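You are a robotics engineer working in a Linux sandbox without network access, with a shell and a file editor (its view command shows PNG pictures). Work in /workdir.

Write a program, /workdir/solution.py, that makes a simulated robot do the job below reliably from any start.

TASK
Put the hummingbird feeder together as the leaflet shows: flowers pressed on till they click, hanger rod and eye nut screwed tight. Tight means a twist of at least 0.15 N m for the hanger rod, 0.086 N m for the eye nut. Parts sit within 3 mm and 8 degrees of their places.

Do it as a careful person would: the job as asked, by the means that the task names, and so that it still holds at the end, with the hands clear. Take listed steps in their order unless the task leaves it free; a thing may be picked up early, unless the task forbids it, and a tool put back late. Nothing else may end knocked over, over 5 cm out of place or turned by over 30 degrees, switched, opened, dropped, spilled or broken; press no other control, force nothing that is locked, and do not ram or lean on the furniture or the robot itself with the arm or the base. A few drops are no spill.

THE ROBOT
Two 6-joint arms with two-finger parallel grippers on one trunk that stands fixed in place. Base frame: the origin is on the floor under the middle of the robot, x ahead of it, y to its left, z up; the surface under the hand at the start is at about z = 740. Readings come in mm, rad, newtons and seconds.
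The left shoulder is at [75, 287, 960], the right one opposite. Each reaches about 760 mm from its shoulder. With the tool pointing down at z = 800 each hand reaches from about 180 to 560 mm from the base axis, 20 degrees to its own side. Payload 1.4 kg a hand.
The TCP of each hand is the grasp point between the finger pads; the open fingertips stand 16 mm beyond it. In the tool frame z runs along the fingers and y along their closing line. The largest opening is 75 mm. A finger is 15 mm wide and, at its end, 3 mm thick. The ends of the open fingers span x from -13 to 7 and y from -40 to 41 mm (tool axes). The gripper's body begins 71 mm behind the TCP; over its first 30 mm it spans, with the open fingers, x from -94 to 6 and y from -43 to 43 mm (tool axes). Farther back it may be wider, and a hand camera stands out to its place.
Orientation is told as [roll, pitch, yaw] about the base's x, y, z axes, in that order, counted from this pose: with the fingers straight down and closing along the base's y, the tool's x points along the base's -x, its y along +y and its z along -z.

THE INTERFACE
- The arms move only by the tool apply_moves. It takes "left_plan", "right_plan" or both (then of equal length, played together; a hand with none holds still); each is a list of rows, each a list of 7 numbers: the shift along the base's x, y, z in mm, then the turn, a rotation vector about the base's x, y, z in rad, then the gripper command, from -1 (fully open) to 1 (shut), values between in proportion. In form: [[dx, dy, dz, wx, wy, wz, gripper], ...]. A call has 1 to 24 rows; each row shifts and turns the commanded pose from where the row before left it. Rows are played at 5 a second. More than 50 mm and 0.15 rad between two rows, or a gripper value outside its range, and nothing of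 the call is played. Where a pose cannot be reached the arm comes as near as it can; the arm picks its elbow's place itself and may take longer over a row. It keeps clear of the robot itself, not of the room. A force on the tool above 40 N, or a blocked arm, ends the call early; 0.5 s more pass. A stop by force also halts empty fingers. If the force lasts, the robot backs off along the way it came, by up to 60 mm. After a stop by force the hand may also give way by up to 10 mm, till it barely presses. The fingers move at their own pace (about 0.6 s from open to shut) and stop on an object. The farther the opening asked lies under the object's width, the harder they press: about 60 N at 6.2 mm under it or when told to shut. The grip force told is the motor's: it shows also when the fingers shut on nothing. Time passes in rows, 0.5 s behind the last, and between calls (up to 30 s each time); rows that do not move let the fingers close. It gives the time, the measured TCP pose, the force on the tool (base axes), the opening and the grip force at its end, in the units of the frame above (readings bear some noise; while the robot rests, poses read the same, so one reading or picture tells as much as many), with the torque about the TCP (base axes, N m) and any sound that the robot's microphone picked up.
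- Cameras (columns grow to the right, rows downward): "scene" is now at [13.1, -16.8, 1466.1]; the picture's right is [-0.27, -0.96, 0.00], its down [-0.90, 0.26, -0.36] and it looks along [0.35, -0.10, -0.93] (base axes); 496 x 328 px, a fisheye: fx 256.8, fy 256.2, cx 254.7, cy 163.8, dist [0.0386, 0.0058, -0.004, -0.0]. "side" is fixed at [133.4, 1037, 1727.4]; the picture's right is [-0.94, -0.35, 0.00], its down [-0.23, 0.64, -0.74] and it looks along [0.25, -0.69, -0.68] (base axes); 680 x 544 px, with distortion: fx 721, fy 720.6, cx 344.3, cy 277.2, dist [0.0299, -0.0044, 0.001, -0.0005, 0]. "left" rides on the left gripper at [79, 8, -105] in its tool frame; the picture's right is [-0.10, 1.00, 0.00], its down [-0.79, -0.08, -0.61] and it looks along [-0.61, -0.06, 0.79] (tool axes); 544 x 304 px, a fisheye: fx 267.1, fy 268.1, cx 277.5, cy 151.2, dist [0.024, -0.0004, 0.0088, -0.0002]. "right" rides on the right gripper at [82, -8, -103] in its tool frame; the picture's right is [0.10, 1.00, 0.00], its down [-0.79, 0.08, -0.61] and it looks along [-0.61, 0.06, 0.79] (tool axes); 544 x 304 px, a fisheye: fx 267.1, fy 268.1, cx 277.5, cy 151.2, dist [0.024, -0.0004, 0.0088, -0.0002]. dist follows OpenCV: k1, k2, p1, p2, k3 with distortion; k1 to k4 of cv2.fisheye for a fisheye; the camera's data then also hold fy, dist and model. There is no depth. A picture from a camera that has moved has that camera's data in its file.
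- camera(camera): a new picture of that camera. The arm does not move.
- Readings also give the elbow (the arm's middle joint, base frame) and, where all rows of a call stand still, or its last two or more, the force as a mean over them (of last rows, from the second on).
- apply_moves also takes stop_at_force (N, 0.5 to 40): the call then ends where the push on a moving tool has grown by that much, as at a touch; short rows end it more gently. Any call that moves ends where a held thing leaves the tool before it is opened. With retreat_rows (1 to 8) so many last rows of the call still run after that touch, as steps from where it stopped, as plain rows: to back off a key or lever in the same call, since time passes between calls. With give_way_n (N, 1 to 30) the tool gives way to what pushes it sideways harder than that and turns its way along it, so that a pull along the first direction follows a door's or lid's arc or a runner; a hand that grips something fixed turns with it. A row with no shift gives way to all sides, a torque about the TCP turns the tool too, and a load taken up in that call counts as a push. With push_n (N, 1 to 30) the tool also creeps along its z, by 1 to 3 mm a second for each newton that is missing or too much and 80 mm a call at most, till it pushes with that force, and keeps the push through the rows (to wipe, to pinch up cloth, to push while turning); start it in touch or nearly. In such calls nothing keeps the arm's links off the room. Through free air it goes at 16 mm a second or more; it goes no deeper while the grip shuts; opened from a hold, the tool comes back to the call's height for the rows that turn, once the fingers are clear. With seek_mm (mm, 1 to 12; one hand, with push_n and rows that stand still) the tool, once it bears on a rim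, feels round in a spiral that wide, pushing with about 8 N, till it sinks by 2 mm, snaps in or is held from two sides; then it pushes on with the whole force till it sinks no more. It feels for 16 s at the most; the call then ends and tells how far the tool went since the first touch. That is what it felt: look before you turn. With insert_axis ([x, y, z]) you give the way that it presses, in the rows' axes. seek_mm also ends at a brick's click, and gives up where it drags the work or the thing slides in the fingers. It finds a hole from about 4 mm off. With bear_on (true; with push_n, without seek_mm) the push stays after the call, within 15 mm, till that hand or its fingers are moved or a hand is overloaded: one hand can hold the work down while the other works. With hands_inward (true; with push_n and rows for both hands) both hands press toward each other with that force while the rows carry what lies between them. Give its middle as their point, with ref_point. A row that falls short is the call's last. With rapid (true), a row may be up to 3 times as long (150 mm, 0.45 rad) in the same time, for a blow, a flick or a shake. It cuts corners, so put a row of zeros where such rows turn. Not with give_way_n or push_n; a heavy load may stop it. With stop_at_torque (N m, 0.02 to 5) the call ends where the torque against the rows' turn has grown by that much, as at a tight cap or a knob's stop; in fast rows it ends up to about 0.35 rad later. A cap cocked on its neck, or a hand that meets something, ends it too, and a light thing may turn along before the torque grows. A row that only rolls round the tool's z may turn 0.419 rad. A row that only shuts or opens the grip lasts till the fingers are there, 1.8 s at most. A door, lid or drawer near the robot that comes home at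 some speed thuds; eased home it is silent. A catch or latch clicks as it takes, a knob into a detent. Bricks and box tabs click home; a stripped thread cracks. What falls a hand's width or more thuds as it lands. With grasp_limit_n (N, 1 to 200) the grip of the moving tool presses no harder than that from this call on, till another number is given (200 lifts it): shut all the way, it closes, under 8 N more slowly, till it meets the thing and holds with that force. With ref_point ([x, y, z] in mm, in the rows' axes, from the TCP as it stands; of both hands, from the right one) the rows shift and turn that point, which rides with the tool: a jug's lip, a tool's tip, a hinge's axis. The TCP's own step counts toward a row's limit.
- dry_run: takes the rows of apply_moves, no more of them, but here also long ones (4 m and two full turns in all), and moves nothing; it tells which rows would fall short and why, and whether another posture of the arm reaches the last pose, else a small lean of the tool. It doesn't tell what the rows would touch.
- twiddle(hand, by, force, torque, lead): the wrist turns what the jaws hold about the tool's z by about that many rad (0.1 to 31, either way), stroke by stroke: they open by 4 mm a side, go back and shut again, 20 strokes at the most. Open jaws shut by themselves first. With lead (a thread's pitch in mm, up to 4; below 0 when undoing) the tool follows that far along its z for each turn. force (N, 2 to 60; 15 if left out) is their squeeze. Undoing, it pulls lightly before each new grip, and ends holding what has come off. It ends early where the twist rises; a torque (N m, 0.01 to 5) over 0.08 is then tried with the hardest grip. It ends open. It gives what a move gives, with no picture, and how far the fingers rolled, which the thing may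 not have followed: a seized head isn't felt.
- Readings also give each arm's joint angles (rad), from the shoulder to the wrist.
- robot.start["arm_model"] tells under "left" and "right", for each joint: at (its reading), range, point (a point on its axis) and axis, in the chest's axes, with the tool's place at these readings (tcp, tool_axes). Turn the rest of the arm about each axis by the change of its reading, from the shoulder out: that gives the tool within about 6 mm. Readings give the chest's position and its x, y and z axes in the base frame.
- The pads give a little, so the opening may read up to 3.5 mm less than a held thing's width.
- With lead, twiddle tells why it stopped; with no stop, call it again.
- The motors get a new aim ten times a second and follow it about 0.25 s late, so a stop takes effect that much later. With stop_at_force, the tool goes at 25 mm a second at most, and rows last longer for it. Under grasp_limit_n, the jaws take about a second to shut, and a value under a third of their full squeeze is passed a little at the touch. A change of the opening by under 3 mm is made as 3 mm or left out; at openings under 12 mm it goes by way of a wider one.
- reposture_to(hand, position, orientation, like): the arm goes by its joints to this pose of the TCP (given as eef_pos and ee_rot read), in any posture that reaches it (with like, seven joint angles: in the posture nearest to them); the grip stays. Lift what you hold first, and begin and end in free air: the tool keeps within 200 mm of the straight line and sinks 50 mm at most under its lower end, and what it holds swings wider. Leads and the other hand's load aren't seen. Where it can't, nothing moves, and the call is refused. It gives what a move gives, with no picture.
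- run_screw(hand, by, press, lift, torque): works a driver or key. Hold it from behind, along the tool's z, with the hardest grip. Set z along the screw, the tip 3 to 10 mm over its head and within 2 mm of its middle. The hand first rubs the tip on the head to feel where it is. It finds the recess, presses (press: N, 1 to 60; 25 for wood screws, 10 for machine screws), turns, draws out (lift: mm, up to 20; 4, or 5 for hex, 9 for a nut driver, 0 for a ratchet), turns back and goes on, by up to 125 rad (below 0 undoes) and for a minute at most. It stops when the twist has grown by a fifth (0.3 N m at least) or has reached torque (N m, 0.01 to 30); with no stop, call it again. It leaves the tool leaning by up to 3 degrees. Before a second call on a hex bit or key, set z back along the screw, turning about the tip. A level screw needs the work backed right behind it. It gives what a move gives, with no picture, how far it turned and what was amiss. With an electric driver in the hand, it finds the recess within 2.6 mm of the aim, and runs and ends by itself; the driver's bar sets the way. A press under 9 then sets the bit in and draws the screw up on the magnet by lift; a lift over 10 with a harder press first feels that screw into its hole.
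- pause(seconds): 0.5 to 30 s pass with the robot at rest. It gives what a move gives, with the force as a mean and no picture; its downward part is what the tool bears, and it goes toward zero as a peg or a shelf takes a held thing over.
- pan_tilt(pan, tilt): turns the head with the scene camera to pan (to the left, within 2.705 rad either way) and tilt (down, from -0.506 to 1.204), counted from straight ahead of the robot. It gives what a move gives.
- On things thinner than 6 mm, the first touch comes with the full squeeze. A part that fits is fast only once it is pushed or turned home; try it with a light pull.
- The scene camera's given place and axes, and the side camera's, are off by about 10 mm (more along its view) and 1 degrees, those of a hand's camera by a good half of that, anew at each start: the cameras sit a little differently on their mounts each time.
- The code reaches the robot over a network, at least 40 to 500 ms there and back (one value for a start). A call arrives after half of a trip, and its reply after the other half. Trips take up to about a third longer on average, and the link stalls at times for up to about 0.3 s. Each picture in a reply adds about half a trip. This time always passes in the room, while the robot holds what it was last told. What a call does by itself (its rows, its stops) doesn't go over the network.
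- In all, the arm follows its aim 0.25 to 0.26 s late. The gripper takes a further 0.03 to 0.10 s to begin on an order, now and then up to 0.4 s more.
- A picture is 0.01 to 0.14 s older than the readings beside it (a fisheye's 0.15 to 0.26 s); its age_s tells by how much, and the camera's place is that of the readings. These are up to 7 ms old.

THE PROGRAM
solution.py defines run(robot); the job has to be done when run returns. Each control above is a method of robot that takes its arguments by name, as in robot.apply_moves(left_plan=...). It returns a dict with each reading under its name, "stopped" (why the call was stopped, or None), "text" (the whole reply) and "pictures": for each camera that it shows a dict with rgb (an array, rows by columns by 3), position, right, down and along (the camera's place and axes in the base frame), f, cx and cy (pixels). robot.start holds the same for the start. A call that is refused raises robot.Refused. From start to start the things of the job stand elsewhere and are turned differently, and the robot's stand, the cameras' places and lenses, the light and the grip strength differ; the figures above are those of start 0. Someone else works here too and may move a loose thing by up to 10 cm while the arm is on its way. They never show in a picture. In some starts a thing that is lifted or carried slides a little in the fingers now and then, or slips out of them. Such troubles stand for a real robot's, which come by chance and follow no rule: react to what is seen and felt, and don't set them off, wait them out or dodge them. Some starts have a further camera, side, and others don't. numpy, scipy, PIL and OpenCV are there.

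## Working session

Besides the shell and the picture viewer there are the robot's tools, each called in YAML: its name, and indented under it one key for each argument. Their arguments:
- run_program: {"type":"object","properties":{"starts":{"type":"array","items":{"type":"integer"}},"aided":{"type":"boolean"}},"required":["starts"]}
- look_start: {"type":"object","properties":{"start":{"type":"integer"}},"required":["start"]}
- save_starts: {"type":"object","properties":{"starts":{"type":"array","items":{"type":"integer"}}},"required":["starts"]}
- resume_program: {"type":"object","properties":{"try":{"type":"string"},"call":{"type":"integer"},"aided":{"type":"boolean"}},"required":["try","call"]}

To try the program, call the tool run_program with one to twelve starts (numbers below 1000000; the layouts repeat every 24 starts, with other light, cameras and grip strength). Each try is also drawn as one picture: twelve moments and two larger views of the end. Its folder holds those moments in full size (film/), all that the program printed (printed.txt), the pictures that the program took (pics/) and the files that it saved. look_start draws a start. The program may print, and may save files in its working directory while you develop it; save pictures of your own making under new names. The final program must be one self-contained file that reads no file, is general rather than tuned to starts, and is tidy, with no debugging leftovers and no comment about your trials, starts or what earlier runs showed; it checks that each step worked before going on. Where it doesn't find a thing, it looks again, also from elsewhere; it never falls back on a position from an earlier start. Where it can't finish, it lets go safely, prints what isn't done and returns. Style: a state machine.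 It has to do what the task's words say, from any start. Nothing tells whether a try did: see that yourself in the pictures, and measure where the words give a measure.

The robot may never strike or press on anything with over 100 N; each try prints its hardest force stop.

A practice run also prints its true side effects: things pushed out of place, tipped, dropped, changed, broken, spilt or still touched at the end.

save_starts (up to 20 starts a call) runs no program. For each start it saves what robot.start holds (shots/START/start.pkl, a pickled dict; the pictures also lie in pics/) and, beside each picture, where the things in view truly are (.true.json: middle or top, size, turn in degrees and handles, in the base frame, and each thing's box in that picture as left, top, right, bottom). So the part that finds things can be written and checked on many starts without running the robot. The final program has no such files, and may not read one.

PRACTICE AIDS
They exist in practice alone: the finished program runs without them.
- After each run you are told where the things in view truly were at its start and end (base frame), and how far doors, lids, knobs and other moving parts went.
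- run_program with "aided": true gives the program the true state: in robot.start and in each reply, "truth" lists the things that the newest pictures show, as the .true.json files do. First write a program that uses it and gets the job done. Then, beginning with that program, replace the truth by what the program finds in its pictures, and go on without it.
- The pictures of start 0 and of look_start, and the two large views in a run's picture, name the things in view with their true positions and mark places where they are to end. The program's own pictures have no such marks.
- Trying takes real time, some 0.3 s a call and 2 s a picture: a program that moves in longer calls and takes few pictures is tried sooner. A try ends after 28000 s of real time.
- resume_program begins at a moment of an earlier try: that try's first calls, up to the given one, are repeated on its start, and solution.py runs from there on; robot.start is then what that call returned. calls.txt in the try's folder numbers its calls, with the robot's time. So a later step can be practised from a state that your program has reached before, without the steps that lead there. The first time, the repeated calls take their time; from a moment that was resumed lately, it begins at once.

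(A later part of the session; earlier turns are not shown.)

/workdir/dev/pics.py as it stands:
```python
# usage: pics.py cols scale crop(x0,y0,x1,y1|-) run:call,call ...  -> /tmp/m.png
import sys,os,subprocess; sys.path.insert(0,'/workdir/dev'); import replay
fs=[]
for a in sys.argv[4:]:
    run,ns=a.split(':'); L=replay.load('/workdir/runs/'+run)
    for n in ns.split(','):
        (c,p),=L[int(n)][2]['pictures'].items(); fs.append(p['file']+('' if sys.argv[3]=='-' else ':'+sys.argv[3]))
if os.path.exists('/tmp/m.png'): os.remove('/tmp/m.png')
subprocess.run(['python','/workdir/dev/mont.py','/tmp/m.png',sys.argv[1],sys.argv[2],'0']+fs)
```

run_program:
  starts: [295,297,312,313,314,315,316,317,318,319,320,321]

```text
start 295: the program ran to its end; ended at 1624 s after 762 calls; force stops 0; side effects: none; picture: runs/039_start295/film.png
truly, at the start (base frame, mm): nectar dish middle [420.0, 46.0, 776.0], turned 111.0 degrees; perch ring middle [493.0, 277.0, 750.0], turned -80.0 degrees; feeder cover middle [512.0, -139.0, 752.0], turned -172.0 degrees; rain guard middle [554.0, 508.0, 757.0], turned 102.0 degrees; ant moat middle [344.0, -436.0, 752.0], turned -93.0 degrees; feeding flower middle [529.0, -270.0, 749.0], turned 133.0 degrees; feeding flower middle [271.0, -184.0, 749.0], turned -98.0 degrees; feeding flower middle [563.0, 18.0, 749.0], turned -139.0 degrees; feeding flower middle [347.0, -271.0, 749.0], turned -122.0 degrees; feeding flower middle [505.0, -331.0, 749.0], turned 145.0 degrees; hanger rod middle [702.0, 374.0, 797.0], turned -108.0 degrees; eye nut middle [584.0, 102.0, 748.0], turned -61.0 degrees
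truly, at the end (base frame, mm): nectar dish middle [296.0, 7.0, 776.0], turned 11.0 degrees; perch ring middle [297.0, 7.0, 774.0], turned 164.0 degrees; feeder cover middle [296.0, 7.0, 788.0], turned 93.0 degrees; rain guard middle [296.0, 8.0, 853.0], turned 77.0 degrees; ant moat middle [296.0, 8.0, 881.0], turned -17.0 degrees; feeding flower middle [259.0, 31.0, 794.0], turned 54.0 degrees; feeding flower middle [307.0, 50.0, 794.0], turned -143.0 degrees; feeding flower middle [312.0, -34.0, 794.0], turned 97.0 degrees; feeding flower middle [340.0, 10.0, 794.0], turned 158.0 degrees; feeding flower middle [262.0, -20.0, 794.0], turned 104.0 degrees; hanger rod middle [296.0, 7.0, 852.0], turned -143.0 degrees; eye nut middle [296.0, 7.0, 918.0], turned -63.0 degrees
Trouble: the flower is not to be seen where it should be.
The feeder is put together.
real 1949s cpu 44s

start 297: the program ran to its end; ended at 1746 s after 853 calls; force stops 0; side effects: none; picture: runs/039_start297/film.png
truly, at the start (base frame, mm): nectar dish middle [539.0, 44.0, 776.0], turned -92.0 degrees; perch ring middle [518.0, 237.0, 750.0], turned -89.0 degrees; feeder cover middle [495.0, -142.0, 752.0], turned -99.0 degrees; rain guard middle [431.0, 480.0, 757.0], turned -36.0 degrees; ant moat middle [338.0, -287.0, 752.0], turned -31.0 degrees; feeding flower middle [292.0, -187.0, 749.0], turned 75.0 degrees; feeding flower middle [336.0, 6.0, 749.0], turned -144.0 degrees; feeding flower middle [660.0, -72.0, 749.0], turned -110.0 degrees; feeding flower middle [655.0, -258.0, 749.0], turned -50.0 degrees; feeding flower middle [477.0, -315.0, 749.0], turned 160.0 degrees; hanger rod middle [698.0, 384.0, 797.0], turned -79.0 degrees; eye nut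 middle [750.0, 310.0, 748.0], turned 155.0 degrees
truly, at the end (base frame, mm): nectar dish middle [300.0, -12.0, 776.0], turned 132.0 degrees; perch ring middle [301.0, -12.0, 774.0], turned 133.0 degrees; feeder cover middle [300.0, -11.0, 788.0], turned -177.0 degrees; rain guard middle [300.0, -11.0, 853.0], turned 91.0 degrees; ant moat middle [299.0, -11.0, 881.0], turned -82.0 degrees; feeding flower middle [327.0, -45.0, 794.0], turned -88.0 degrees; feeding flower middle [341.0, 5.0, 794.0], turned 101.0 degrees; feeding flower middle [257.0, 0.0, 794.0], turned 129.0 degrees; feeding flower middle [276.0, -48.0, 794.0], turned -93.0 degrees; feeding flower middle [297.0, 33.0, 794.0], turned 143.0 degrees; hanger rod middle [300.0, -12.0, 852.0], turned -139.0 degrees; eye nut middle [300.0, -12.0, 918.0], turned 119.0 degrees
Trouble: the eye nut sits too high.
The feeder is put together.
real 2088s cpu 50s

start 312: the program ran to its end; ended at 1640 s after 771 calls; force stops 0; side effects: none; picture: runs/039_start312/film.png
truly, at the start (base frame, mm): nectar dish middle [528.0, -49.0, 776.0], turned -84.0 degrees; perch ring middle [460.0, 187.0, 750.0], turned -101.0 degrees; feeder cover middle [519.0, -503.0, 752.0], turned 17.0 degrees; rain guard middle [398.0, 409.0, 757.0], turned 158.0 degrees; ant moat middle [481.0, -170.0, 752.0], turned 84.0 degrees; feeding flower middle [400.0, -182.0, 749.0], turned 77.0 degrees; feeding flower middle [460.0, -283.0, 749.0], turned 69.0 degrees; feeding flower middle [537.0, -340.0, 749.0], turned -39.0 degrees; feeding flower middle [379.0, -302.0, 749.0], turned 66.0 degrees; feeding flower middle [697.0, -261.0, 749.0], turned 22.0 degrees; hanger rod middle [659.0,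 346.0, 797.0], turned -86.0 degrees; eye nut middle [539.0, 400.0, 748.0], turned 129.0 degrees
truly, at the end (base frame, mm): nectar dish middle [303.0, 12.0, 776.0], turned -131.0 degrees; perch ring middle [304.0, 13.0, 774.0], turned 176.0 degrees; feeder cover middle [303.0, 12.0, 788.0], turned -51.0 degrees; rain guard middle [303.0, 12.0, 853.0], turned 60.0 degrees; ant moat middle [303.0, 12.0, 881.0], turned 57.0 degrees; feeding flower middle [319.0, -29.0, 794.0], turned 77.0 degrees; feeding flower middle [314.0, 54.0, 794.0], turned 53.0 degrees; feeding flower middle [266.0, 36.0, 794.0], turned -57.0 degrees; feeding flower middle [347.0, 14.0, 794.0], turned 5.0 degrees; feeding flower middle [269.0, -16.0, 794.0], turned -33.0 degrees; hanger rod middle [303.0, 12.0, 852.0], turned -107.0 degrees; eye nut middle [303.0, 12.0, 918.0], turned 18.0 degrees
The feeder is put together.
real 1978s cpu 42s

start 313: the program ran to its end; ended at 1642 s after 807 calls; force stops 0; side effects: none; picture: runs/039_start313/film.png
truly, at the start (base frame, mm): nectar dish middle [487.0, 58.0, 776.0], turned -96.0 degrees; perch ring middle [435.0, 281.0, 750.0], turned -110.0 degrees; feeder cover middle [301.0, 2.0, 752.0], turned 68.0 degrees; rain guard middle [388.0, 542.0, 757.0], turned 70.0 degrees; ant moat middle [665.0, 32.0, 752.0], turned 4.0 degrees; feeding flower middle [686.0, -97.0, 749.0], turned -149.0 degrees; feeding flower middle [563.0, -468.0, 749.0], turned -2.0 degrees; feeding flower middle [406.0, -195.0, 749.0], turned 28.0 degrees; feeding flower middle [568.0, -247.0, 749.0], turned 92.0 degrees; feeding flower middle [482.0, -131.0, 749.0], turned -115.0 degrees; hanger rod middle [605.0, 478.0, 797.0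], turned -87.0 degrees; eye nut middle [652.0, 269.0, 748.0], turned 70.0 degrees; drilled block middle [607.0, 448.0, 746.0], turned -87.0 degrees
truly, at the end (base frame, mm): nectar dish middle [312.0, -3.0, 776.0], turned 161.0 degrees; perch ring middle [312.0, -4.0, 774.0], turned 132.0 degrees; feeder cover middle [311.0, -3.0, 788.0], turned -15.0 degrees; rain guard middle [312.0, -3.0, 853.0], turned 30.0 degrees; ant moat middle [311.0, -4.0, 881.0], turned 16.0 degrees; feeding flower middle [295.0, 38.0, 794.0], turned -157.0 degrees; feeding flower middle [267.0, -6.0, 794.0], turned -63.0 degrees; feeding flower middle [300.0, -46.0, 794.0], turned 3.0 degrees; feeding flower middle [345.0, 25.0, 794.0], turned 137.0 degrees; feeding flower middle [348.0, -27.0, 794.0], turned 135.0 degrees; hanger rod middle [312.0, -3.0, 852.0], turned -131.0 degrees; eye nut middle [312.0, -3.0, 918.0], turned -168.0 degrees
The feeder is put together.
real 1965s cpu 45s

start 314: the program ran to its end; ended at 1526 s after 743 calls; force stops 0; side effects: none; picture: runs/039_start314/film.png
truly, at the start (base frame, mm): nectar dish middle [561.0, -19.0, 776.0], turned -95.0 degrees; perch ring middle [471.0, 242.0, 750.0], turned -97.0 degrees; feeder cover middle [341.0, 4.0, 752.0], turned -167.0 degrees; rain guard middle [421.0, 502.0, 757.0], turned 104.0 degrees; ant moat middle [497.0, -314.0, 752.0], turned -178.0 degrees; feeding flower middle [246.0, -155.0, 749.0], turned 54.0 degrees; feeding flower middle [393.0, -248.0, 749.0], turned 80.0 degrees; feeding flower middle [657.0, -170.0, 749.0], turned -164.0 degrees; feeding flower middle [585.0, -231.0, 749.0], turned -113.0 degrees; feeding flower middle [453.0, -457.0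, 749.0], turned -98.0 degrees; hanger rod middle [658.0, 377.0, 797.0], turned -78.0 degrees; eye nut middle [660.0, 185.0, 748.0], turned -46.0 degrees
truly, at the end (base frame, mm): nectar dish middle [300.0, 1.0, 776.0], turned -166.0 degrees; perch ring middle [301.0, 2.0, 774.0], turned 154.0 degrees; feeder cover middle [300.0, 2.0, 788.0], turned 89.0 degrees; rain guard middle [300.0, 2.0, 853.0], turned -96.0 degrees; ant moat middle [300.0, 2.0, 881.0], turned 126.0 degrees; feeding flower middle [313.0, -40.0, 794.0], turned 24.0 degrees; feeding flower middle [344.0, 1.0, 794.0], turned -22.0 degrees; feeding flower middle [265.0, 29.0, 794.0], turned 41.0 degrees; feeding flower middle [314.0, 44.0, 794.0], turned -36.0 degrees; feeding flower middle [264.0, -23.0, 794.0], turned -129.0 degrees; hanger rod middle [300.0, 1.0, 852.0], turned -134.0 degrees; eye nut middle [300.0, 1.0, 918.0], turned 150.0 degrees
The feeder is put together.
real 1876s cpu 42s

start 315: the program ran to its end; ended at 1620 s after 778 calls; force stops 0; side effects: none; picture: runs/039_start315/film.png
truly, at the start (base frame, mm): nectar dish middle [435.0, -14.0, 776.0], turned 147.0 degrees; perch ring middle [457.0, 215.0, 750.0], turned -90.0 degrees; feeder cover middle [483.0, -263.0, 752.0], turned -159.0 degrees; rain guard middle [411.0, 457.0, 757.0], turned 66.0 degrees; ant moat middle [660.0, -163.0, 752.0], turned -50.0 degrees; feeding flower middle [366.0, -414.0, 749.0], turned 44.0 degrees; feeding flower middle [659.0, -296.0, 749.0], turned 67.0 degrees; feeding flower middle [678.0, -49.0, 749.0], turned 177.0 degrees; feeding flower middle [568.0, -398.0, 749.0], turned -103.0 degrees; feeding flower middle [304.0, -238.0, 749.0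], turned 169.0 degrees; hanger rod middle [652.0, 367.0, 797.0], turned -60.0 degrees; eye nut middle [646.0, 53.0, 748.0], turned -70.0 degrees
truly, at the end (base frame, mm): nectar dish middle [305.0, 10.0, 776.0], turned 37.0 degrees; perch ring middle [307.0, 9.0, 774.0], turned 124.0 degrees; feeder cover middle [306.0, 10.0, 788.0], turned 122.0 degrees; rain guard middle [305.0, 10.0, 853.0], turned -103.0 degrees; ant moat middle [305.0, 9.0, 881.0], turned -86.0 degrees; feeding flower middle [343.0, 34.0, 794.0], turned 11.0 degrees; feeding flower middle [295.0, 53.0, 794.0], turned -8.0 degrees; feeding flower middle [339.0, -18.0, 794.0], turned 30.0 degrees; feeding flower middle [262.0, 13.0, 794.0], turned -75.0 degrees; feeding flower middle [289.0, -30.0, 794.0], turned 132.0 degrees; hanger rod middle [305.0, 10.0, 852.0], turned -150.0 degrees; eye nut middle [305.0, 10.0, 918.0], turned -64.0 degrees
The feeder is put together.
real 1957s cpu 43s

start 316: the program ran to its end; ended at 1471 s after 741 calls; force stops 0; side effects: none; picture: runs/039_start316/film.png
truly, at the start (base frame, mm): nectar dish middle [426.0, -44.0, 776.0], turned -91.0 degrees; perch ring middle [369.0, 199.0, 750.0], turned -176.0 degrees; feeder cover middle [500.0, -243.0, 752.0], turned -2.0 degrees; rain guard middle [345.0, 438.0, 757.0], turned -6.0 degrees; ant moat middle [392.0, -449.0, 752.0], turned -11.0 degrees; feeding flower middle [541.0, -107.0, 749.0], turned -51.0 degrees; feeding flower middle [345.0, -237.0, 749.0], turned 157.0 degrees; feeding flower middle [619.0, -37.0, 749.0], turned 176.0 degrees; feeding flower middle [629.0, -92.0, 749.0], turned -1.0 degrees; feeding flower middle [421.0, -354.0, 749.0],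 turned -5.0 degrees; hanger rod middle [568.0, 225.0, 797.0], turned -65.0 degrees; eye nut middle [603.0, 393.0, 748.0], turned -64.0 degrees; drilled block middle [580.0, 198.0, 746.0], turned -65.0 degrees
truly, at the end (base frame, mm): nectar dish middle [297.0, 5.0, 776.0], turned 162.0 degrees; perch ring middle [297.0, 4.0, 774.0], turned 32.0 degrees; feeder cover middle [297.0, 6.0, 788.0], turned -85.0 degrees; rain guard middle [297.0, 5.0, 853.0], turned -175.0 degrees; ant moat middle [297.0, 5.0, 881.0], turned -120.0 degrees; feeding flower middle [335.0, -17.0, 794.0], turned -77.0 degrees; feeding flower middle [287.0, -37.0, 794.0], turned 130.0 degrees; feeding flower middle [330.0, 35.0, 794.0], turned 93.0 degrees; feeding flower middle [280.0, 46.0, 794.0], turned -180.0 degrees; feeding flower middle [253.0, 2.0, 794.0], turned -81.0 degrees; hanger rod middle [297.0, 5.0, 852.0], turned 131.0 degrees; eye nut middle [297.0, 5.0, 918.0], turned -76.0 degrees
The feeder is put together.
real 1804s cpu 42s

start 317: the program ran to its end; ended at 1690 s after 874 calls; force stops 0; side effects: none; picture: runs/039_start317/film.png
truly, at the start (base frame, mm): nectar dish middle [488.0, 7.0, 776.0], turned -91.0 degrees; perch ring middle [494.0, 206.0, 750.0], turned -87.0 degrees; feeder cover middle [532.0, -207.0, 752.0], turned -99.0 degrees; rain guard middle [382.0, 409.0, 757.0], turned -5.0 degrees; ant moat middle [625.0, -353.0, 752.0], turned 156.0 degrees; feeding flower middle [341.0, -101.0, 749.0], turned -24.0 degrees; feeding flower middle [369.0, -7.0, 749.0], turned 157.0 degrees; feeding flower middle [329.0, -238.0, 749.0], turned -25.0 degrees; feeding flower middle [335.0, -422.0, 749.0], turned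 -44.0 degrees; feeding flower middle [459.0, -483.0, 749.0], turned 155.0 degrees; hanger rod middle [699.0, 340.0, 797.0], turned -119.0 degrees; eye nut middle [694.0, 420.0, 748.0], turned 83.0 degrees
truly, at the end (base frame, mm): nectar dish middle [302.0, 65.0, 776.0], turned -152.0 degrees; perch ring middle [302.0, 66.0, 774.0], turned -160.0 degrees; feeder cover middle [302.0, 65.0, 788.0], turned -60.0 degrees; rain guard middle [302.0, 65.0, 853.0], turned -116.0 degrees; ant moat middle [302.0, 65.0, 881.0], turned 155.0 degrees; feeding flower middle [320.0, 105.0, 794.0], turned -80.0 degrees; feeding flower middle [269.0, 94.0, 794.0], turned 76.0 degrees; feeding flower middle [264.0, 43.0, 794.0], turned -96.0 degrees; feeding flower middle [311.0, 22.0, 794.0], turned -8.0 degrees; feeding flower middle [346.0, 60.0, 794.0], turned -97.0 degrees; hanger rod middle [302.0, 65.0, 852.0], turned -114.0 degrees; eye nut middle [302.0, 65.0, 918.0], turned 5.0 degrees
Trouble: stopped in row 19 (right hand): the held thing left the tool; the commanded pose is now the measured one.
Trouble: the right arm can't reach there.
Trouble: stopped in row 6 (left hand): the held thing left the tool; the commanded pose is now the measured one.
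The feeder is put together.
real 1987s cpu 53s

start 318: the program ran to its end; ended at 1850 s after 794 calls; force stops 0; side effects: none; picture: runs/039_start318/film.png
truly, at the start (base frame, mm): nectar dish middle [596.0, 98.0, 776.0], turned -8.0 degrees; perch ring middle [572.0, 325.0, 750.0], turned -89.0 degrees; feeder cover middle [317.0, 62.0, 752.0], turned 129.0 degrees; rain guard middle [493.0, 532.0, 757.0], turned 169.0 degrees; ant moat middle [447.0, -185.0, 752.0], turned 158.0 degrees; feeding flower middle [563.0, -330.0, 749.0], turned -157.0 degrees; feeding flower middle [533.0, -101.0, 749.0], turned 151.0 degrees; feeding flower middle [468.0, -252.0, 749.0], turned -61.0 degrees; feeding flower middle [669.0, -134.0, 749.0], turned -77.0 degrees; feeding flower middle [366.0, -223.0, 749.0], turned -122.0 degrees; hanger rod middle [729.0, 409.0, 797.0], turned -96.0 degrees; eye nut middle [265.0, 221.0, 748.0], turned -16.0 degrees
truly, at the end (base frame, mm): nectar dish middle [302.0, 4.0, 776.0], turned -116.0 degrees; perch ring middle [303.0, 6.0, 774.0], turned 88.0 degrees; feeder cover middle [302.0, 5.0, 788.0], turned 51.0 degrees; rain guard middle [303.0, 5.0, 853.0], turned 35.0 degrees; ant moat middle [303.0, 4.0, 881.0], turned 135.0 degrees; feeding flower middle [258.0, 7.0, 794.0], turned 47.0 degrees; feeding flower middle [336.0, -23.0, 794.0], turned 61.0 degrees; feeding flower middle [339.0, 29.0, 794.0], turned -116.0 degrees; feeding flower middle [291.0, 47.0, 794.0], turned -85.0 degrees; feeding flower middle [286.0, -36.0, 794.0], turned -152.0 degrees; hanger rod middle [302.0, 4.0, 852.0], turned -128.0 degrees; eye nut middle [302.0, 4.0, 918.0], turned -168.0 degrees
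Trouble: the dish is not to be seen where it should be.
The feeder is put together.
real 2181s cpu 44s

start 319: the program ran to its end; ended at 1797 s after 765 calls; force stops 0; side effects: none; picture: runs/039_start319/film.png
truly, at the start (base frame, mm): nectar dish middle [420.0, 45.0, 776.0], turned 111.0 degrees; perch ring middle [494.0, 277.0, 750.0], turned -80.0 degrees; feeder cover middle [512.0, -139.0, 752.0], turned -172.0 degrees; rain guard middle [554.0, 508.0, 757.0], turned 102.0 degrees; ant moat middle [344.0, -436.0, 752.0], turned -93.0 degrees; feeding flower middle [529.0, -270.0, 749.0], turned 133.0 degrees; feeding flower middle [271.0, -185.0, 749.0], turned -98.0 degrees; feeding flower middle [563.0, 18.0, 749.0], turned -139.0 degrees; feeding flower middle [346.0, -271.0, 749.0], turned -122.0 degrees; feeding flower middle [505.0, -331.0, 749.0], turned 145.0 degrees; hanger rod middle [702.0, 373.0, 797.0], turned -108.0 degrees; eye nut middle [584.0, 102.0, 748.0], turned -61.0 degrees
truly, at the end (base frame, mm): nectar dish middle [296.0, 5.0, 776.0], turned 14.0 degrees; perch ring middle [296.0, 7.0, 774.0], turned 166.0 degrees; feeder cover middle [295.0, 6.0, 788.0], turned 96.0 degrees; rain guard middle [296.0, 6.0, 853.0], turned -133.0 degrees; ant moat middle [296.0, 6.0, 881.0], turned -118.0 degrees; feeding flower middle [257.0, 28.0, 794.0], turned 85.0 degrees; feeding flower middle [313.0, -34.0, 794.0], turned -148.0 degrees; feeding flower middle [339.0, 10.0, 794.0], turned 170.0 degrees; feeding flower middle [305.0, 49.0, 794.0], turned -142.0 degrees; feeding flower middle [262.0, -23.0, 794.0], turned 106.0 degrees; hanger rod middle [296.0, 5.0, 852.0], turned -140.0 degrees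; eye nut middle [296.0, 5.0, 918.0], turned -110.0 degrees
Trouble: the flower is not to be seen where it should be.
The feeder is put together.
real 2106s cpu 43s

start 320: the program ran to its end; ended at 1749 s after 788 calls; force stops 0; side effects: none; picture: runs/039_start320/film.png
truly, at the start (base frame, mm): nectar dish middle [316.0, 41.0, 776.0], turned 102.0 degrees; perch ring middle [424.0, 278.0, 750.0], turned -18.0 degrees; feeder cover middle [633.0, -351.0, 752.0], turned 33.0 degrees; rain guard middle [422.0, 493.0, 757.0], turned -173.0 degrees; ant moat middle [489.0, -209.0, 752.0], turned 85.0 degrees; feeding flower middle [586.0, -185.0, 749.0], turned 157.0 degrees; feeding flower middle [621.0, -130.0, 749.0], turned -26.0 degrees; feeding flower middle [519.0, -109.0, 749.0], turned 133.0 degrees; feeding flower middle [403.0, -374.0, 749.0], turned 112.0 degrees; feeding flower middle [478.0, 11.0, 749.0], turned 34.0 degrees; hanger rod middle [605.0, 358.0, 797.0], turned -94.0 degrees; eye nut middle [584.0, -13.0, 748.0], turned 18.0 degrees; drilled block middle [603.0, 328.0, 746.0], turned -94.0 degrees
truly, at the end (base frame, mm): nectar dish middle [328.0, 32.0, 776.0], turned 27.0 degrees; perch ring middle [329.0, 33.0, 774.0], turned -124.0 degrees; feeder cover middle [328.0, 32.0, 788.0], turned 7.0 degrees; rain guard middle [328.0, 33.0, 853.0], turned 19.0 degrees; ant moat middle [328.0, 32.0, 881.0], turned 4.0 degrees; feeding flower middle [288.0, 14.0, 794.0], turned 79.0 degrees; feeding flower middle [298.0, 64.0, 794.0], turned -8.0 degrees; feeding flower middle [349.0, 71.0, 794.0], turned 163.0 degrees; feeding flower middle [334.0, -11.0, 794.0], turned 128.0 degrees; feeding flower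 middle [371.0, 24.0, 794.0], turned 60.0 degrees; hanger rod middle [328.0, 32.0, 852.0], turned -127.0 degrees; eye nut middle [328.0, 32.0, 918.0], turned 20.0 degrees
The feeder is put together.
real 2103s cpu 45s

start 321: the program ran to its end; ended at 293 s after 147 calls; force stops 0; side effects: none; picture: runs/039_start321/film.png
truly, at the start (base frame, mm): nectar dish middle [539.0, 43.0, 776.0], turned -92.0 degrees; perch ring middle [518.0, 237.0, 750.0], turned -89.0 degrees; feeder cover middle [495.0, -143.0, 752.0], turned -99.0 degrees; rain guard middle [431.0, 480.0, 757.0], turned -36.0 degrees; ant moat middle [338.0, -287.0, 752.0], turned -31.0 degrees; feeding flower middle [292.0, -187.0, 749.0], turned 75.0 degrees; feeding flower middle [336.0, 6.0, 749.0], turned -144.0 degrees; feeding flower middle [660.0, -73.0, 749.0], turned -110.0 degrees; feeding flower middle [655.0, -259.0, 749.0], turned -50.0 degrees; feeding flower middle [477.0, -315.0, 749.0], turned 160.0 degrees; hanger rod middle [698.0, 384.0, 797.0], turned -79.0 degrees; eye nut middle [750.0, 310.0, 748.0], turned 155.0 degrees
truly, at the end (base frame, mm): nectar dish middle [498.0, 68.0, 776.0], turned -90.0 degrees; perch ring middle [518.0, 237.0, 750.0], turned -89.0 degrees; feeder cover middle [495.0, -143.0, 752.0], turned -99.0 degrees; rain guard middle [431.0, 480.0, 757.0], turned -36.0 degrees; ant moat middle [338.0, -287.0, 752.0], turned -31.0 degrees; feeding flower middle [292.0, -187.0, 749.0], turned 75.0 degrees; feeding flower middle [390.0, 58.0, 749.0], turned -142.0 degrees; feeding flower middle [660.0, -73.0, 749.0], turned -110.0 degrees; feeding flower middle [655.0, -259.0, 749.0], turned -50.0 degrees; feeding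 flower middle [477.0, -315.0, 749.0], turned 160.0 degrees; hanger rod middle [698.0, 384.0, 797.0], turned -79.0 degrees; eye nut middle [750.0, 310.0, 748.0], turned 155.0 degrees
Trouble: the flower is not to be seen where it should be.
Trouble: no place to set the dish down.
Trouble: no place to set the dish down.
Trouble: no place to set the dish down.
Trouble: no place to set the dish down.
Trouble: no place to set the dish down.
Trouble: no place to set the dish down.
Trouble: no place to set the dish down.
Trouble: no place to set the dish down.
Trouble: no place to set the dish down.
Trouble: no place to set the dish down.
Trouble: no place to set the dish down.
Trouble: no place to set the dish down.
Trouble: no place to set the dish down.
Trouble: no place to set the dish down.
Trouble: no place to set the dish down.
Trouble: no place to set the dish down.
Trouble: no place to set the dish down.
Trouble: no place to set the dish down.
Trouble: no place to set the dish down.
Trouble: no place to set the dish down.
Trouble: no place to set the dish down.
Trouble: no place to set the dish down.
Trouble: no place to set the dish down.
Trouble: no place to set the dish down.
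Trouble: no place to set the dish down.
Trouble: no place to set the dish down.
Trouble: no place to set the dish down.
Trouble: no place to set the dish down.
Trouble: no place to set the dish down.
Trouble: no place to set the dish down.
Trouble: no place to set the dish down.
Trouble: no place to set the dish down.
Trouble: no place to set the dish down.
Trouble: no place to set the dish down.
Trouble: no place to set the dish down.
Not done: dish, perch ring, cover, flower, flower, flower, flower, flower, hanger rod, rain guard, ant moat, eye nut.
real 244s cpu 10s
```

```bash
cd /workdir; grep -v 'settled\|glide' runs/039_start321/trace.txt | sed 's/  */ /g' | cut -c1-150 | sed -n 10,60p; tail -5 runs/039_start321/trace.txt
```

```text
 21 fingers 19.0 19.5 0.1 
 23 fingers 75.0 74.3 0.0 
 25 look left 0.1s +3 
 27 look left 0.2s +5 
 29 look left 0.1s +5 
 31 look left 0.4s +9 
 31 site [300. 0.]
 31 PICK flow1 t=55 right rest 0 hold [ 0. 0. 17.5] lean 0.00 cant 0.00 cost 0.0 
 35 look right 0.1s flow1:0.00/75/0.0X +3 lost flow1 
 35 TROUBLE Trouble('the flower is not to be seen where it should be')
 35 RECOVER flow1 t=69 
 38 look right 0.3s +3 lost flow1 
 38 PICK dish t=74 left rest 0 hold [ 0. 0. 62.] lean 0.30 cant 0.00 cost 0.3 
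 43 look left 0.1s dish:0.80/85/1.4 +4 lost flow1 
 46 look left 0.1s dish:0.79/91/0.5 +3 lost flow1 
 48 look left 0.2s dish:0.77/91/2.8 +3 lost flow1 
 50 look left 0.1s dish:0.81/87/1.7 +3 lost flow1 
 52 look left 0.1s dish:0.78/88/1.0 +3 lost flow1 
 58 fingers 0.0 7.1 47.3 
 60 look left 0.1s dish:0.85/69/0.7 +3 lost flow1 inhand [15.1 0.2 56.4] [-288.5 -3.8 -957.5] 
 60 SET_DOWN dish t=112 
 60 TROUBLE Trouble('no place to set the dish down')
 60 RECOVER dish t=112 
 62 SET_DOWN dish t=116 
 62 TROUBLE Trouble('no place to set the dish down')
 62 RECOVER dish t=116 
 64 SET_DOWN dish t=119 
 64 TROUBLE Trouble('no place to set the dish down')
 64 RECOVER dish t=119 
 66 SET_DOWN dish t=123 
 66 TROUBLE Trouble('no place to set the dish down')
 66 RECOVER dish t=123 
 68 SET_DOWN dish t=127 
 68 TROUBLE Trouble('no place to set the dish down')
 68 RECOVER dish t=127 
 70 SET_DOWN dish t=131 
 70 TROUBLE Trouble('no place to set the dish down')
 70 RECOVER dish t=131 
 73 SET_DOWN dish t=138 
 73 TROUBLE Trouble('no place to set the dish down')
 73 RECOVER dish t=138 
 76 SET_DOWN dish t=144 
 76 TROUBLE Trouble('no place to set the dish down')
 76 RECOVER dish t=144 
 79 SET_DOWN dish t=150 
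 79 TROUBLE Trouble('no place to set the dish down')
 79 RECOVER dish t=150 
 81 SET_DOWN dish t=154 
 81 TROUBLE Trouble('no place to set the dish down')
 81 RECOVER dish t=154 
 84 SET_DOWN dish t=159 
 140   glide [-1.6 -3.2 16.3]  [0.5, 1.0, -1.9]
 141   glide [-4.5 -1.6 11.2]  [-0.5, 0.6, -2.7]
 142   glide [-11.    1.9   1.8]  [1.4, 0.2, -0.3]
 142 FINISH dish t=283 
 147 END t=291 dish:[502.1  57.5 947.9] ring:[522.4 227.8 740. ] cove:[ 493.6 -151.4  740. ] rod:[703.1 371.8 745. ] guar:[439.4 473.5 740. ] moat:[ 334. -293.  740.] nut:[741.6 273.8 753.2]
```

```bash
cd /workdir; cat src/p8_plan.py
```

```text
# ---------------------------------------------------------------- choosing grasps and places

AROUND = np.arange(36) * PI / 18
TILTS = np.r_[np.arange(-20, 16) * 0.05, np.arange(32, 51) * 0.025]
SITE_RADIUS = 96.0
WOUND_BACK = 1.75
UPENDING_TILT = 0.9
FAR = 620


def stacked(R, t):
    T = np.zeros((len(R), 4, 4))
    T[:, :3, :3], T[:, :3, 3], T[:, 3, 3] = R, t, 1
    return T


def turns(about, angles):
    return np.array([about(angle) for angle in angles])


def strain(q):
    """How awkward joint angles are; infinite where they can't be had."""
    room = slack(q)
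    cost = (0.25 * q[..., 5] ** 2 + 0.6 * (q[..., 4] - PI / 2) ** 2 + 6 * np.maximum(0.8 - q[..., 2], 0) ** 2
            + 30 * np.maximum(0.25 - room, 0) ** 2)
    return np.where(room > 0, cost, np.inf)


def cheapest(costs, further, limit=600):
    """The index with the least sum of its cost and its further cost, which is reckoned only as far as needed."""
    order = np.argsort(costs)[:min(limit, np.isfinite(costs).sum())]
    best, least = None, np.inf
    for first in range(0, len(order), 40):
        batch = order[first:first + 40]
        if costs[batch[0]] >= least:
            break
        totals = costs[batch] + further(batch)
        if totals.min() < least:
            best, least = batch[totals.argmin()], totals.min()
    return best, least


def tightness(gaps):
    return np.where(gaps > 0, 2 * np.maximum(1 - gaps / ROOMY, 0) ** 2, np.inf)


def way_out(R):
    """The direction in which a tool of this orientation leaves a part on the table."""
    return unit(UP - R[..., 2])


def rest_up(kind, rest, R):
    """Which way is up, in the tool's frame, when a part that is held with the orientation R is put in this rest."""
    axis = R[..., 2]
    return unit(axis * axis[..., 2:] - UP) if kind.on_side(rest) else math.cos(kind.rests[rest][0]) * axis


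def next_rest(body):
    """The rest on the way to standing upright: a part that is upside down is first laid on its side."""
    tilts = [tilt for tilt, _ in body.kind.rests]
    return len(tilts) - 1 if tilts[body.rest] > 3 else 0


def table_gaps(spheres, heights, least):
    """How far the hand stays over the table, given its spheres' heights; the fingertips need only the least gap."""
    heights, fingertip = heights - spheres[:, 3], spheres[:, 2] > 0
    return np.where(heights[..., fingertip].min(-1) > least, heights[..., ~fingertip].min(-1), -1)


def nearer_side(body):
    return min(SIDES, key=lambda side: norm(body.T[:3, 3] - arm_base(side)))


def hand_gaps(kind, T, tools, spheres):
    """How far the hand's spheres stay off a part at pose T, for each of a stack of tool poses."""
    local = inv(T) @ tools
    centres = spheres[:, :3] @ local[:, :3, :3].transpose(0, 2, 1) + local[:, None, :3, 3]
    return (kind.distance(centres) - spheres[:, 3]).min(1)


def backed_off(kind, T, tools, spheres):
    """A stack of tool poses, each drawn back till the open hand is clear of the part."""
    R = tools[:, :3, :3]
    tools = stacked(R, tools[:, :3, 3] + 40 * way_out(R))
    for _ in range(5):
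        tools[:, :3, 3] += 10 * way_out(R) * (hand_gaps(kind, T, tools, spheres) < 16)[:, None]
    return tools


def pushing_gaps(side, joints, push, opening):
    """How far the hand is told to stay off the robot's stand while it pushes down, for a stack of joint angles."""
    spheres = hand_spheres(side, opening)
    tools = [forward(side, q + effort(side, q, -push * UP))[0] for q in joints]
    return np.array([(STAND.distance(act(T, spheres[:, :3])) - spheres[:, 3]).min() for T in tools]) - 6


class Grasp:
    """A tool orientation at one of a part's holds, which follows the part as more is learnt of its pose.

    The risk is that share of the cost which is not owed to the tool's tilt.
    """

    def __init__(self, side, kind, hold, R, T, opening, cost=0.0, risk=0.0):
        self.side, self.kind, self.hold, self.R, self.opening = side, kind, hold, R, opening
        self.cost, self.risk = cost, risk
        self.heading = self.heading_at(T)

    def heading_at(self, T):
        if self.hold.closing is not None:
            return azimuth(T[:3, :3] @ self.hold.closing)
        return azimuth(T[:3, 2]) if abs(T[2, 2]) < 0.5 else 0.0

    def tool(self, T):
        R = rot_z(self.heading_at(T) - self.heading) @ self.R
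        return pose(R, act(T, self.hold.point) - R @ self.hold.in_tool)

    def hover(self, T, tool=None):
        tool = self.tool(T) if tool is None else tool
        return backed_off(self.kind, T, tool[None], hand_spheres(self.side, self.opening))[0]


class Planner:
    """Chooses grasps and places that the arms can reach with room to spare."""

    def __init__(self, world, room):
        self.world, self.room = world, room
        self.site = None
        self.failed, self.shunned = [], []

    def aversion(self, points):
        """A cost for being near the places from which a look, or at which a setting down, has failed."""
        return sum(2 * np.exp(-((points - place) ** 2).sum(-1) / 70 ** 2) for place in self.shunned)

    def joints(self, side, tools):
        return self.world.chains[side].joints(tools, exact=False)

    def grasp(self, body, sides, rest=None, like=None):
        """The best grasp of a part, or None: for fitting it, or else for setting it down in the given rest."""
        use = FITTING if rest is None else SHIFTING if rest == body.rest else TURNING
        grasps = [self.grasp_at(body, side, hold, use, rest, like) for side in sides for hold in HOLDS[body.kind]
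                  if hold.grade >= use and norm(body.T[:3, 3] - arm_base(side)) < 800 + body.kind.radius]
        return min(filter(None, grasps), key=lambda grasp: grasp.cost, default=None)

    def grasp_at(self, body, side, hold, use, rest, like):
        kind, T = body.kind, body.T
        askew = np.unique(np.linspace(-1, 1, 5) * hold.slant * (use == SHIFTING))
        if hold.closing is None and abs(T[2, 2]) > 0.5:
            closings, slants, rolls = azimuth(T[:3, 3] - arm_base(side)) + AROUND, np.zeros(1), askew
        else:
            way = np.cross(T[:3, 2], UP) if hold.closing is None else T[:3, :3] @ hold.closing
            if abs(way[2]) > 0.3:
                return None
            closings, slants, rolls = azimuth(way) + np.array([0, PI]), askew, np.zeros(1)
        tilts = np.zeros(1) if use == FITTING else TILTS
        grid = np.stack(np.meshgrid(closings, slants, tilts, rolls, indexing="ij"), -1).reshape(-1, 4)
        R = (turns(rot_z, np.add.outer(closings, slants).ravel() - PI / 2)[:, None, None]
             @ turns(rot_y, -tilts)[:, None] @ turns(rot_z, rolls) @ DOWN).reshape(-1, 3, 3)
        tools = stacked(R, act(T, hold.point) - R @ hold.in_tool)
        above = stacked(R, tools[:, :3, 3] + 45 * way_out(R))
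        costs = (np.maximum(strain(self.joints(side, tools)), strain(self.joints(side, above)))
                 + 4 * abs(grid[:, 1]) + 3 * grid[:, 2] ** 2 + 12 * abs(grid[:, 3])
                 + (1.0, 0.4, 0)[hold.grade] + 0.4 * hold.low * (use == SHIFTING))
        if like is not None:
            costs += np.minimum(1.5, 3 * np.linalg.norm(R - like.R, axis=(1, 2))) + (hold is not like.hold)
        for failed in self.failed:
            if failed.hold is hold and failed.side == side:
                costs += 1.5 * np.exp(-((R - failed.R) ** 2).sum((1, 2)) / 0.2)
        snug = hold.width + 3 + 16 * askew.max()
        opening = snug + 11
        spheres, tight = hand_spheres(side, opening), hand_spheres(side, snug)
        least = 0 if hold.low else 2

        def further(batch):
            own = np.minimum(hand_gaps(kind, T, tools[batch], spheres), hand_gaps(kind, T, tools[batch], tight))
            reached = slack(self.joints(side, backed_off(kind, T, tools[batch], spheres))) > 0
            gaps = [table_gaps(spheres, R[batch, 2] @ spheres[:, :3].T + tools[batch, 2, 3:] - TABLE_Z, least)]
            if rest not in (None, body.rest):
                local = inv(T) @ tools[batch]
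                held = local[:, :3, :3].transpose(0, 2, 1)
                up = rest_up(kind, rest, held)
                origin = -np.einsum("nij,nj->ni", held, local[:, :3, 3])
                heights = up @ spheres[:, :3].T - (up * origin).sum(1)[:, None]
                heights += kind.radius if kind.on_side(rest) else kind.rests[rest][1]
                gaps.append(table_gaps(spheres, heights, least))
            gaps += [self.room.clearance(side, poses, opening, ignore=[body])
                     for poses in (tools[batch], (tools[batch] + above[batch]) / 2, above[batch])]
            return np.where((own > 0.4) & reached, tightness(np.min(gaps, 0)), np.inf)

        best, cost = cheapest(costs, further)
        if best is None:
            return None
        return Grasp(side, kind, hold, R[best], T, opening, cost, cost - 3 * grid[best, 2] ** 2)

    def tow(self, body):
        """How the shut fingertips best come down on a far part, and the shifts by which they draw it in; or None.

        They bear on its top or reach into the nut's eye, and go sideways first where something lies in the way.
        A standing flower would tip over unless it is drawn straight in by its far rim.
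        """
        kind, T, side = body.kind, body.T, nearer_side(body)
        middle = act(T, EYE[0].T[:3, 3] if kind is NUT else kind.middle)
        out = (middle - arm_base(side)) * [1, 1, 0]
        if norm(out) < FAR or (abs(T[2, 2]) < 0.5) != (kind is NUT) or kind in (DISH, RING, ROD):
            return None
        out, slender = unit(out), kind is FLOWER and body.rest == 0
        tip = middle + (2 * UP if kind is NUT else (kind.height / 2 + 7) * UP + (12 if slender else 3) * out)
        hold, spheres = Hold(SHIFTING, act(inv(T), tip), FINGERTIP, 0), hand_spheres(side, 0)
        tilts = TILTS[TILTS > (1.02 if slender else 0.6)]
        R = (turns(rot_z, azimuth(out) + np.linspace(-0.3, 0.3, 5))[:, None, None] @ turns(rot_y, -tilts)[:, None]
             @ turns(rot_z, np.linspace(-1.2, 1.2, 9)) @ DOWN).reshape(-1, 3, 3)
        starts = tip - R @ hold.in_tool
        low = table_gaps(spheres, R[:, 2] @ spheres[:, :3].T + starts[:, 2:] - 4 - TABLE_Z, -5)
        ways = [(45, 0)] if slender else itertools.product((80, 40), sorted(range(-160, 161, 40), key=abs))
        for inward, aside in ways:
            corner = aside * np.cross(UP, out)
            draws = [corner, corner - inward * out]
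            path = np.vstack([np.linspace(0, corner, abs(aside) // 20 + 1), np.linspace(*draws, 5)[1:]])
            gaps = self.room.gap(act(T, kind.cloud()) + path[:, None], 0, [body])
            poses = [stacked(R, starts + by) for by in (45 * way_out(R), *path)]
            costs = np.max([strain(self.joints(side, tools)) for tools in poses], 0) + 3 * R[:, 2, 2] + tightness(low)
            best, _ = cheapest(costs, lambda batch: tightness(np.min(
                [self.room.clearance(side, tools[batch], 0, ignore=[body]) for tools in poses], 0)))
            if best is not None and gaps.min() > min(4, gaps[0] - 4):
                return Grasp(side, kind, hold, R[best], T, 0), draws
        return None

    def viewpoint(self, side, body):
        """A pose of the tool from which the hand's camera has a near and steep view of a part."""
        R = (turns(rot_z, AROUND)[:, None, None] @ turns(rot_y, -0.1 * np.arange(10))[:, None]
             @ turns(rot_z, np.linspace(-1.6, 1.6, 5)) @ DOWN).reshape(-1, 3, 3)
        ahead = np.array([-25, 0, 115])
        tools = stacked(R, act(body.T, body.kind.middle) - R @ ahead)
        flatness = 1 + (R @ unit(ahead - nominal_mount(side)[:3, 3]))[:, 2]
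        cameras = (tools @ nominal_mount(side))[:, :3, 3]
        best, _ = cheapest(strain(self.joints(side, tools)) + 4 * flatness + self.aversion(cameras),
                           lambda batch: tightness(self.room.clearance(side, tools[batch], FULL_OPENING) - 10))
        return None if best is None else tools[best]

    def fitting_turn(self, step, side, held, places, opening, ignore, headings=AROUND):
        """The best orientation of the tool for holding a part upright at all these places, or None."""
        R = turns(rot_z, headings) @ turn_onto(DOWN @ held[:3, 2], UP) @ DOWN
        tools = [stacked(R, place - R @ held[:3, 3]) for place in places]
        joints = [self.joints(side, poses) for poses in tools]
        costs = np.max([strain(q) for q in joints], 0)
        if step.thread:
            costs = np.where(np.isfinite(costs), abs(SIDES[side] * joints[0][:, 5] - WOUND_BACK), np.inf)

        def further(batch):
            gaps = [self.room.clearance(side, poses[batch], opening, ignore=ignore) for poses in tools]
            return tightness(np.min([*gaps, pushing_gaps(side, joints[-1][batch], step.pushes[-1], opening)], 0))

        best, _ = cheapest(costs, further)
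        return None if best is None else R[best]

    def choose_site(self, dish):
        """Where to build: within reach of both hands, with as little as possible to clear away."""
        spots = np.vstack([dish.T[:2, 3], np.mgrid[290:470:10, -200:201:10].reshape(2, -1).T])
        left, right = (np.linalg.norm(spots - arm_base(side)[:2], axis=1) for side in SIDES)
        costs = (np.maximum(left - 395, 0) / 10 + np.maximum(right - 450, 0) / 20 + (left + right) / 400
                 + np.maximum(110 - self.room.inside_table(spots), 0) / 5 + np.maximum(300 - spots[:, 0], 0) / 20
                 + 0.8 * (np.arange(len(spots)) > 0))
        gaps = self.room.furniture_gap(np.c_[spots, np.full(len(spots), TABLE_Z)])
        costs += np.maximum(60 - gaps + SITE_RADIUS / 2, 0) / 10
        for body in self.world.known():
            if body is not dish:
                spare = self.spare(body, spots)
                costs += (spare < 8) * (1 + body.kind.radius / 200) + 0.2 * np.clip(1 - spare / 30, 0, 1)
        self.site = spots[costs.argmin()]

    @staticmethod
    def spare(body, site):
        """By how much a loose part stays clear of the room that building takes."""
        needed = DISH.radius + 4 if body.kind is RING else SITE_RADIUS + (6 if body.kind is COVER else 20)
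        return np.linalg.norm(site - act(body.T, body.kind.middle)[:2], axis=-1) - body.kind.radius - needed

    def resting(self, body, up):
        """The tool's pose, but for its heading, when the held part rests on the table with its middle over the origin.

        Where the hand would meet the table first, the part comes down leaning.
        """
        spheres, cloud = hand_spheres(body.hand, FULL_OPENING / 2), act(body.T, body.kind.cloud())
        for steeper in np.arange(0, 1, 0.03):
            R = turn_onto(DOWN @ up + steeper * UP, UP) @ DOWN
            middle = R @ act(body.T, body.kind.middle)
            tool = pose(R, [-middle[0], -middle[1], TABLE_Z - (cloud @ R[2]).min()])
            if table_gaps(spheres, act(tool, spheres[:, :3])[:, 2] - TABLE_Z, -99) > 0:
                break
        return tool

    def berth(self, body, up, rest, opening, taker, spot=None):
        """A spot and a heading at which to set the held part down, handy for the arm that takes it next."""
        side, kind = body.hand, body.kind
        spots = np.mgrid[210:620:20, -700:701:20].reshape(2, -1).T if spot is None else np.array([spot])
        ground = np.c_[spots, np.full(len(spots), TABLE_Z + 10)]
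        costs = np.linalg.norm(spots - self.world.pose(body)[:2, 3], axis=1) / 400 + self.aversion(ground)
        if spot is None:
            extent = kind.radius if rest == 0 else kind.span
            gaps = [self.room.furniture_gap(ground) - 20, self.room.inside_table(spots) - 20,
                    np.linalg.norm(spots - self.site, axis=1) - SITE_RADIUS - 25]
            gaps += [np.linalg.norm(spots - act(other.T, other.kind.middle)[:2], axis=1) - other.kind.span
                     for other in self.world.bodies if other.T is not None and not other.hand]
            gaps = np.min(gaps, 0) - extent
            reach = np.linalg.norm(spots - arm_base(taker)[:2], axis=1)
            costs += np.where(gaps > 10, 2 * np.maximum(1 - gaps / 70, 0) ** 2, np.inf)
            costs += np.maximum(abs(reach - (480 if rest else 380)) - (110 if rest else 60), 0) / 20
        resting = self.resting(body, up)
        headings = turns(rot_z, AROUND)
        R = np.tile(headings @ resting[:3, :3], (len(spots), 1, 1))
        tools = stacked(R, (np.pad(spots, ((0, 0), (0, 1)))[:, None] + headings @ resting[:3, 3]).reshape(-1, 3))
        above = stacked(R, tools[:, :3, 3] + 50 * way_out(R))
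        costs = np.repeat(costs, len(AROUND))
        costs += np.maximum(strain(self.joints(side, tools)), strain(self.joints(side, above)))
        lying = kind.on_side(rest)
        footward = turns(rot_z, AROUND + azimuth(-resting[:3, :3] @ body.T[:3, 2]))
        next_grasps = stacked(np.tile(footward @ rot_y(-UPENDING_TILT) @ DOWN, (len(spots), 1, 1)),
                              np.repeat(ground, len(AROUND), 0))
        if lying:
            costs += 2 * strain(self.joints(taker, next_grasps))

        def further(batch):
            gaps = [self.room.clearance(side, tools[batch], opening, body),
                    self.room.clearance(side, above[batch], opening)]
            if lying:
                gaps.append(self.room.clearance(taker, next_grasps[batch], opening) - 20)
            return tightness(np.min(gaps, 0))

        best, _ = cheapest(costs, further, 4000)
        if best is None:
            raise Trouble(f"no place to set the {kind.name} down")
        return spots[best // len(AROUND)], R[best]
```

```bash
cd /workdir; cat src/p6_room.py | sed -n 20,147p; python dev/pics.py 3 1 - 039_start321:35,38,60
```

```text
    beside = 8 * SIDES[side]
    return np.array(spheres + [[-44, 0, -125, 45], [-44, 0, -170, 45], [10, 0, -120, 25], [45, 0, -125, 20],
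                               [84, beside, -132, 22], [79, beside, -105, 8]], float)


def forearm_points(side, q):
    """Points along the forearm and wrist for a stack of joint angles."""
    pitch = q[:, 1] + q[:, 2] - PI / 2
    elbow = 20 + 41j + 264j * np.exp(-1j * q[:, 1])
    wrist = elbow + (245 + 60j) * np.exp(-1j * pitch)
    points = np.c_[np.linspace(elbow, wrist, 6, axis=1), wrist - 40j * np.exp(-1j * (pitch + q[:, 3] - PI / 2))]
    swing = -SIDES[side] * q[:, :1]
    return arm_base(side) + np.stack([points.real * np.cos(swing), points.real * np.sin(swing), points.imag], -1)


class Room:
    """The table, the leaflet and the rod's block as the head has seen them, and the clearance from all things."""

    def __init__(self, world, views):
        self.world = world
        cameras = [world.camera_frame(view)[0] for view in views]

        def merged(image, height=0):
            total, count = (sum(table_map(view, camera, pick(view), height) for view, camera in zip(views, cameras))
                            for pick in (image, lambda view: 1 - view.blind))
            return total / np.maximum(count, 1e-3)

        table = merged(lambda view: view.colour[TABLE])
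        self.inset = self.find_table(table)
        self.leaflet = self.find_leaflet(merged(lambda view: view.colour[WHITE]) - table)
        world.block = self.find_block(merged(lambda view: view.colour[WOOD], 7))

    @staticmethod
    def find_table(table):
        """A map of how far each place lies inside the table's edge."""
        patches = cv2.morphologyEx(np.uint8(table > 0.5), cv2.MORPH_OPEN, np.uint8(band(0, 20)))
        contour = max(cv2.findContours(patches, cv2.RETR_EXTERNAL, cv2.CHAIN_APPROX_SIMPLE)[0], key=cv2.contourArea)
        top = cv2.fillConvexPoly(np.zeros_like(patches), cv2.convexHull(contour), 1)
        return GRID * cv2.distanceTransform(top, cv2.DIST_L2, 3)

    @staticmethod
    def find_leaflet(paper):
        """The pose of the middle of the leaflet's lower edge, with x pointing behind it."""
        best = -np.inf, None
        for turn in np.arange(-1.2, 1.21, 0.03):
            depth, along = np.moveaxis(offsets(270) @ rot_z(turn)[:2, :2], -1, 0)
            patches = ((abs(depth - 18) < 16) & (abs(along) < 208), (abs(depth + 18) < 16) & (abs(along) < 208),
                       (abs(depth - 12) < 12) & (abs(abs(along) - 240) < 22))
            mask = sum(weight * patch / patch.sum() for weight, patch in zip((1, -0.6, -0.4), patches))
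            match = cv2.filter2D(np.float32(paper), -1, np.float32(mask), borderType=cv2.BORDER_CONSTANT)
            match *= np.linalg.norm(PLANE, axis=-1) > 450
            if match.max() > best[0]:
                best = match.max(), pose(rot_z(turn), [*PLANE.reshape(-1, 2)[match.argmax()], TABLE_Z])
        return best[1]

    def find_block(self, wood):
        """The pose of the block, with its origin under the hole in which the rod stands."""
        rod = next((body for body in self.world.known() if body.socketed), None)
        if rod is None:
            return None
        reach = PLANE - rod.T[:2, 3]
        weight = (wood > 0.5) & (abs(np.linalg.norm(reach, axis=-1) - 60) < 28)
        return pose(rot_z(azimuth(reach[weight].sum(0))), [*rod.T[:2, 3], TABLE_Z])

    def inside_table(self, spots):
        return sample(self.inset, (np.asarray(spots) - PLANE[0, 0])[..., ::-1] / GRID)

    def furniture_gap(self, points):
        """How far points lie outside the margins round the leaflet, the block and the robot's own stand."""
        x, y, z = np.moveaxis(act(inv(self.leaflet), points), -1, 0)
        face = z * math.cos(LEAFLET_SLOPE) - x * math.sin(LEAFLET_SLOPE)
        gap = np.minimum(np.max([face, abs(y) - 212, z - 270, x - 200], 0), STAND.distance(points)) - 8
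        if self.world.block is not None:
            gap = np.minimum(gap, BLOCK.distance(act(inv(self.world.block), points)) - 1)
        return gap

    def gap(self, points, radii, ignore=()):
        """For each row of spheres, how far they stay outside the margins round the furniture and the parts."""
        gaps = (self.furniture_gap(points) - radii).min(-1)
        for body in self.world.bodies:
            if (body.sure or not body.lost) and not body.hand and body not in ignore:
                local = act(inv(body.T), points)
                near = (np.linalg.norm(local - body.kind.middle, axis=-1) - radii).min(-1) < body.kind.span + 45
                margin = 2 if body.sure else 8
                gaps[near] = np.minimum(gaps[near], (body.kind.distance(local[near]) - radii).min(-1) - margin)
        return gaps

    def clearance(self, side, tools, opening, load=None, ignore=(), over_table=False):
        """The least gap of the hand, the arm and the load for each of a stack of tool poses."""
        spheres = hand_spheres(side, opening)
        if load is not None:
            spheres = np.vstack([spheres, np.pad(act(load.T, load.kind.cloud()), ((0, 0), (0, 1)))])
        points = spheres[:, :3] @ tools[:, :3, :3].transpose(0, 2, 1) + tools[:, None, :3, 3]
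        links = forearm_points(side, np.nan_to_num(self.world.chains[side].joints(tools, exact=False)))
        points, radii = np.hstack([points, links]), np.r_[spheres[:, 3], np.full(links.shape[1], 45)]
        gaps = self.gap(points, radii, ignore)
        return np.minimum(gaps, (points[..., 2] - radii).min(-1) - TABLE_Z) if over_table else gaps

    def route(self, side, goal, opening, load=None):
        """Joint angles by which the arm gets to the goal, keeping low where that is clear."""
        chain, best = self.world.chains[side], None
        for rise, radius in itertools.product((0, 800, 840, 880, 930, 980, 1040), (800, 480, 330)):
            ends = [self.raised(side, q, rise, radius) for q in (chain.q, goal)]
            path = np.array([chain.q, *ends, goal])
            legs = [np.linspace(a, b, int(abs(b - a).max() / 0.06) + 2)[1:] for a, b in zip(path, path[1:])]
            tools = np.array([chain.tool(q, exact=False) for q in np.vstack(legs)])
            gaps = self.clearance(side, tools, opening, load, over_table=True)
            steps = np.linalg.norm(np.diff(tools[:, :3, 3], axis=0, prepend=tools[:1, :3, 3]), axis=1) + 2
            crowding = steps @ np.maximum(2 * ROOMY - gaps, 0) ** 2 / 40
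            cost = steps.sum() + crowding + 500 * max(0, min(3, gaps[0], gaps[-1]) - gaps.min())
            if best is None or cost < best[0]:
                best = cost, path[1:], gaps.min() - min(0, gaps[0], gaps[-1])
            if crowding < 25 and cost == best[0]:
                break
        if best[2] < -3:
            raise Trouble(f"the {side} arm finds no clear way")
        return best[1]

    def raised(self, side, q, height, radius):
        """The joint angles with the tool lifted to at least this height and drawn in to at most this radius."""
        T = forward(side, q)[0]
        out = (T[:3, 3] - arm_base(side)) * [1, 1, 0]
        for further in range(0, 200, 25):
            inward = unit(out) * (max(0, norm(out) - radius) + further)
            lifted = inverse(side, shifted(T, UP * max(0, height - T[2, 3]) - inward))
            if slack(lifted) > -1e-3:
                return lifted
        return q
```

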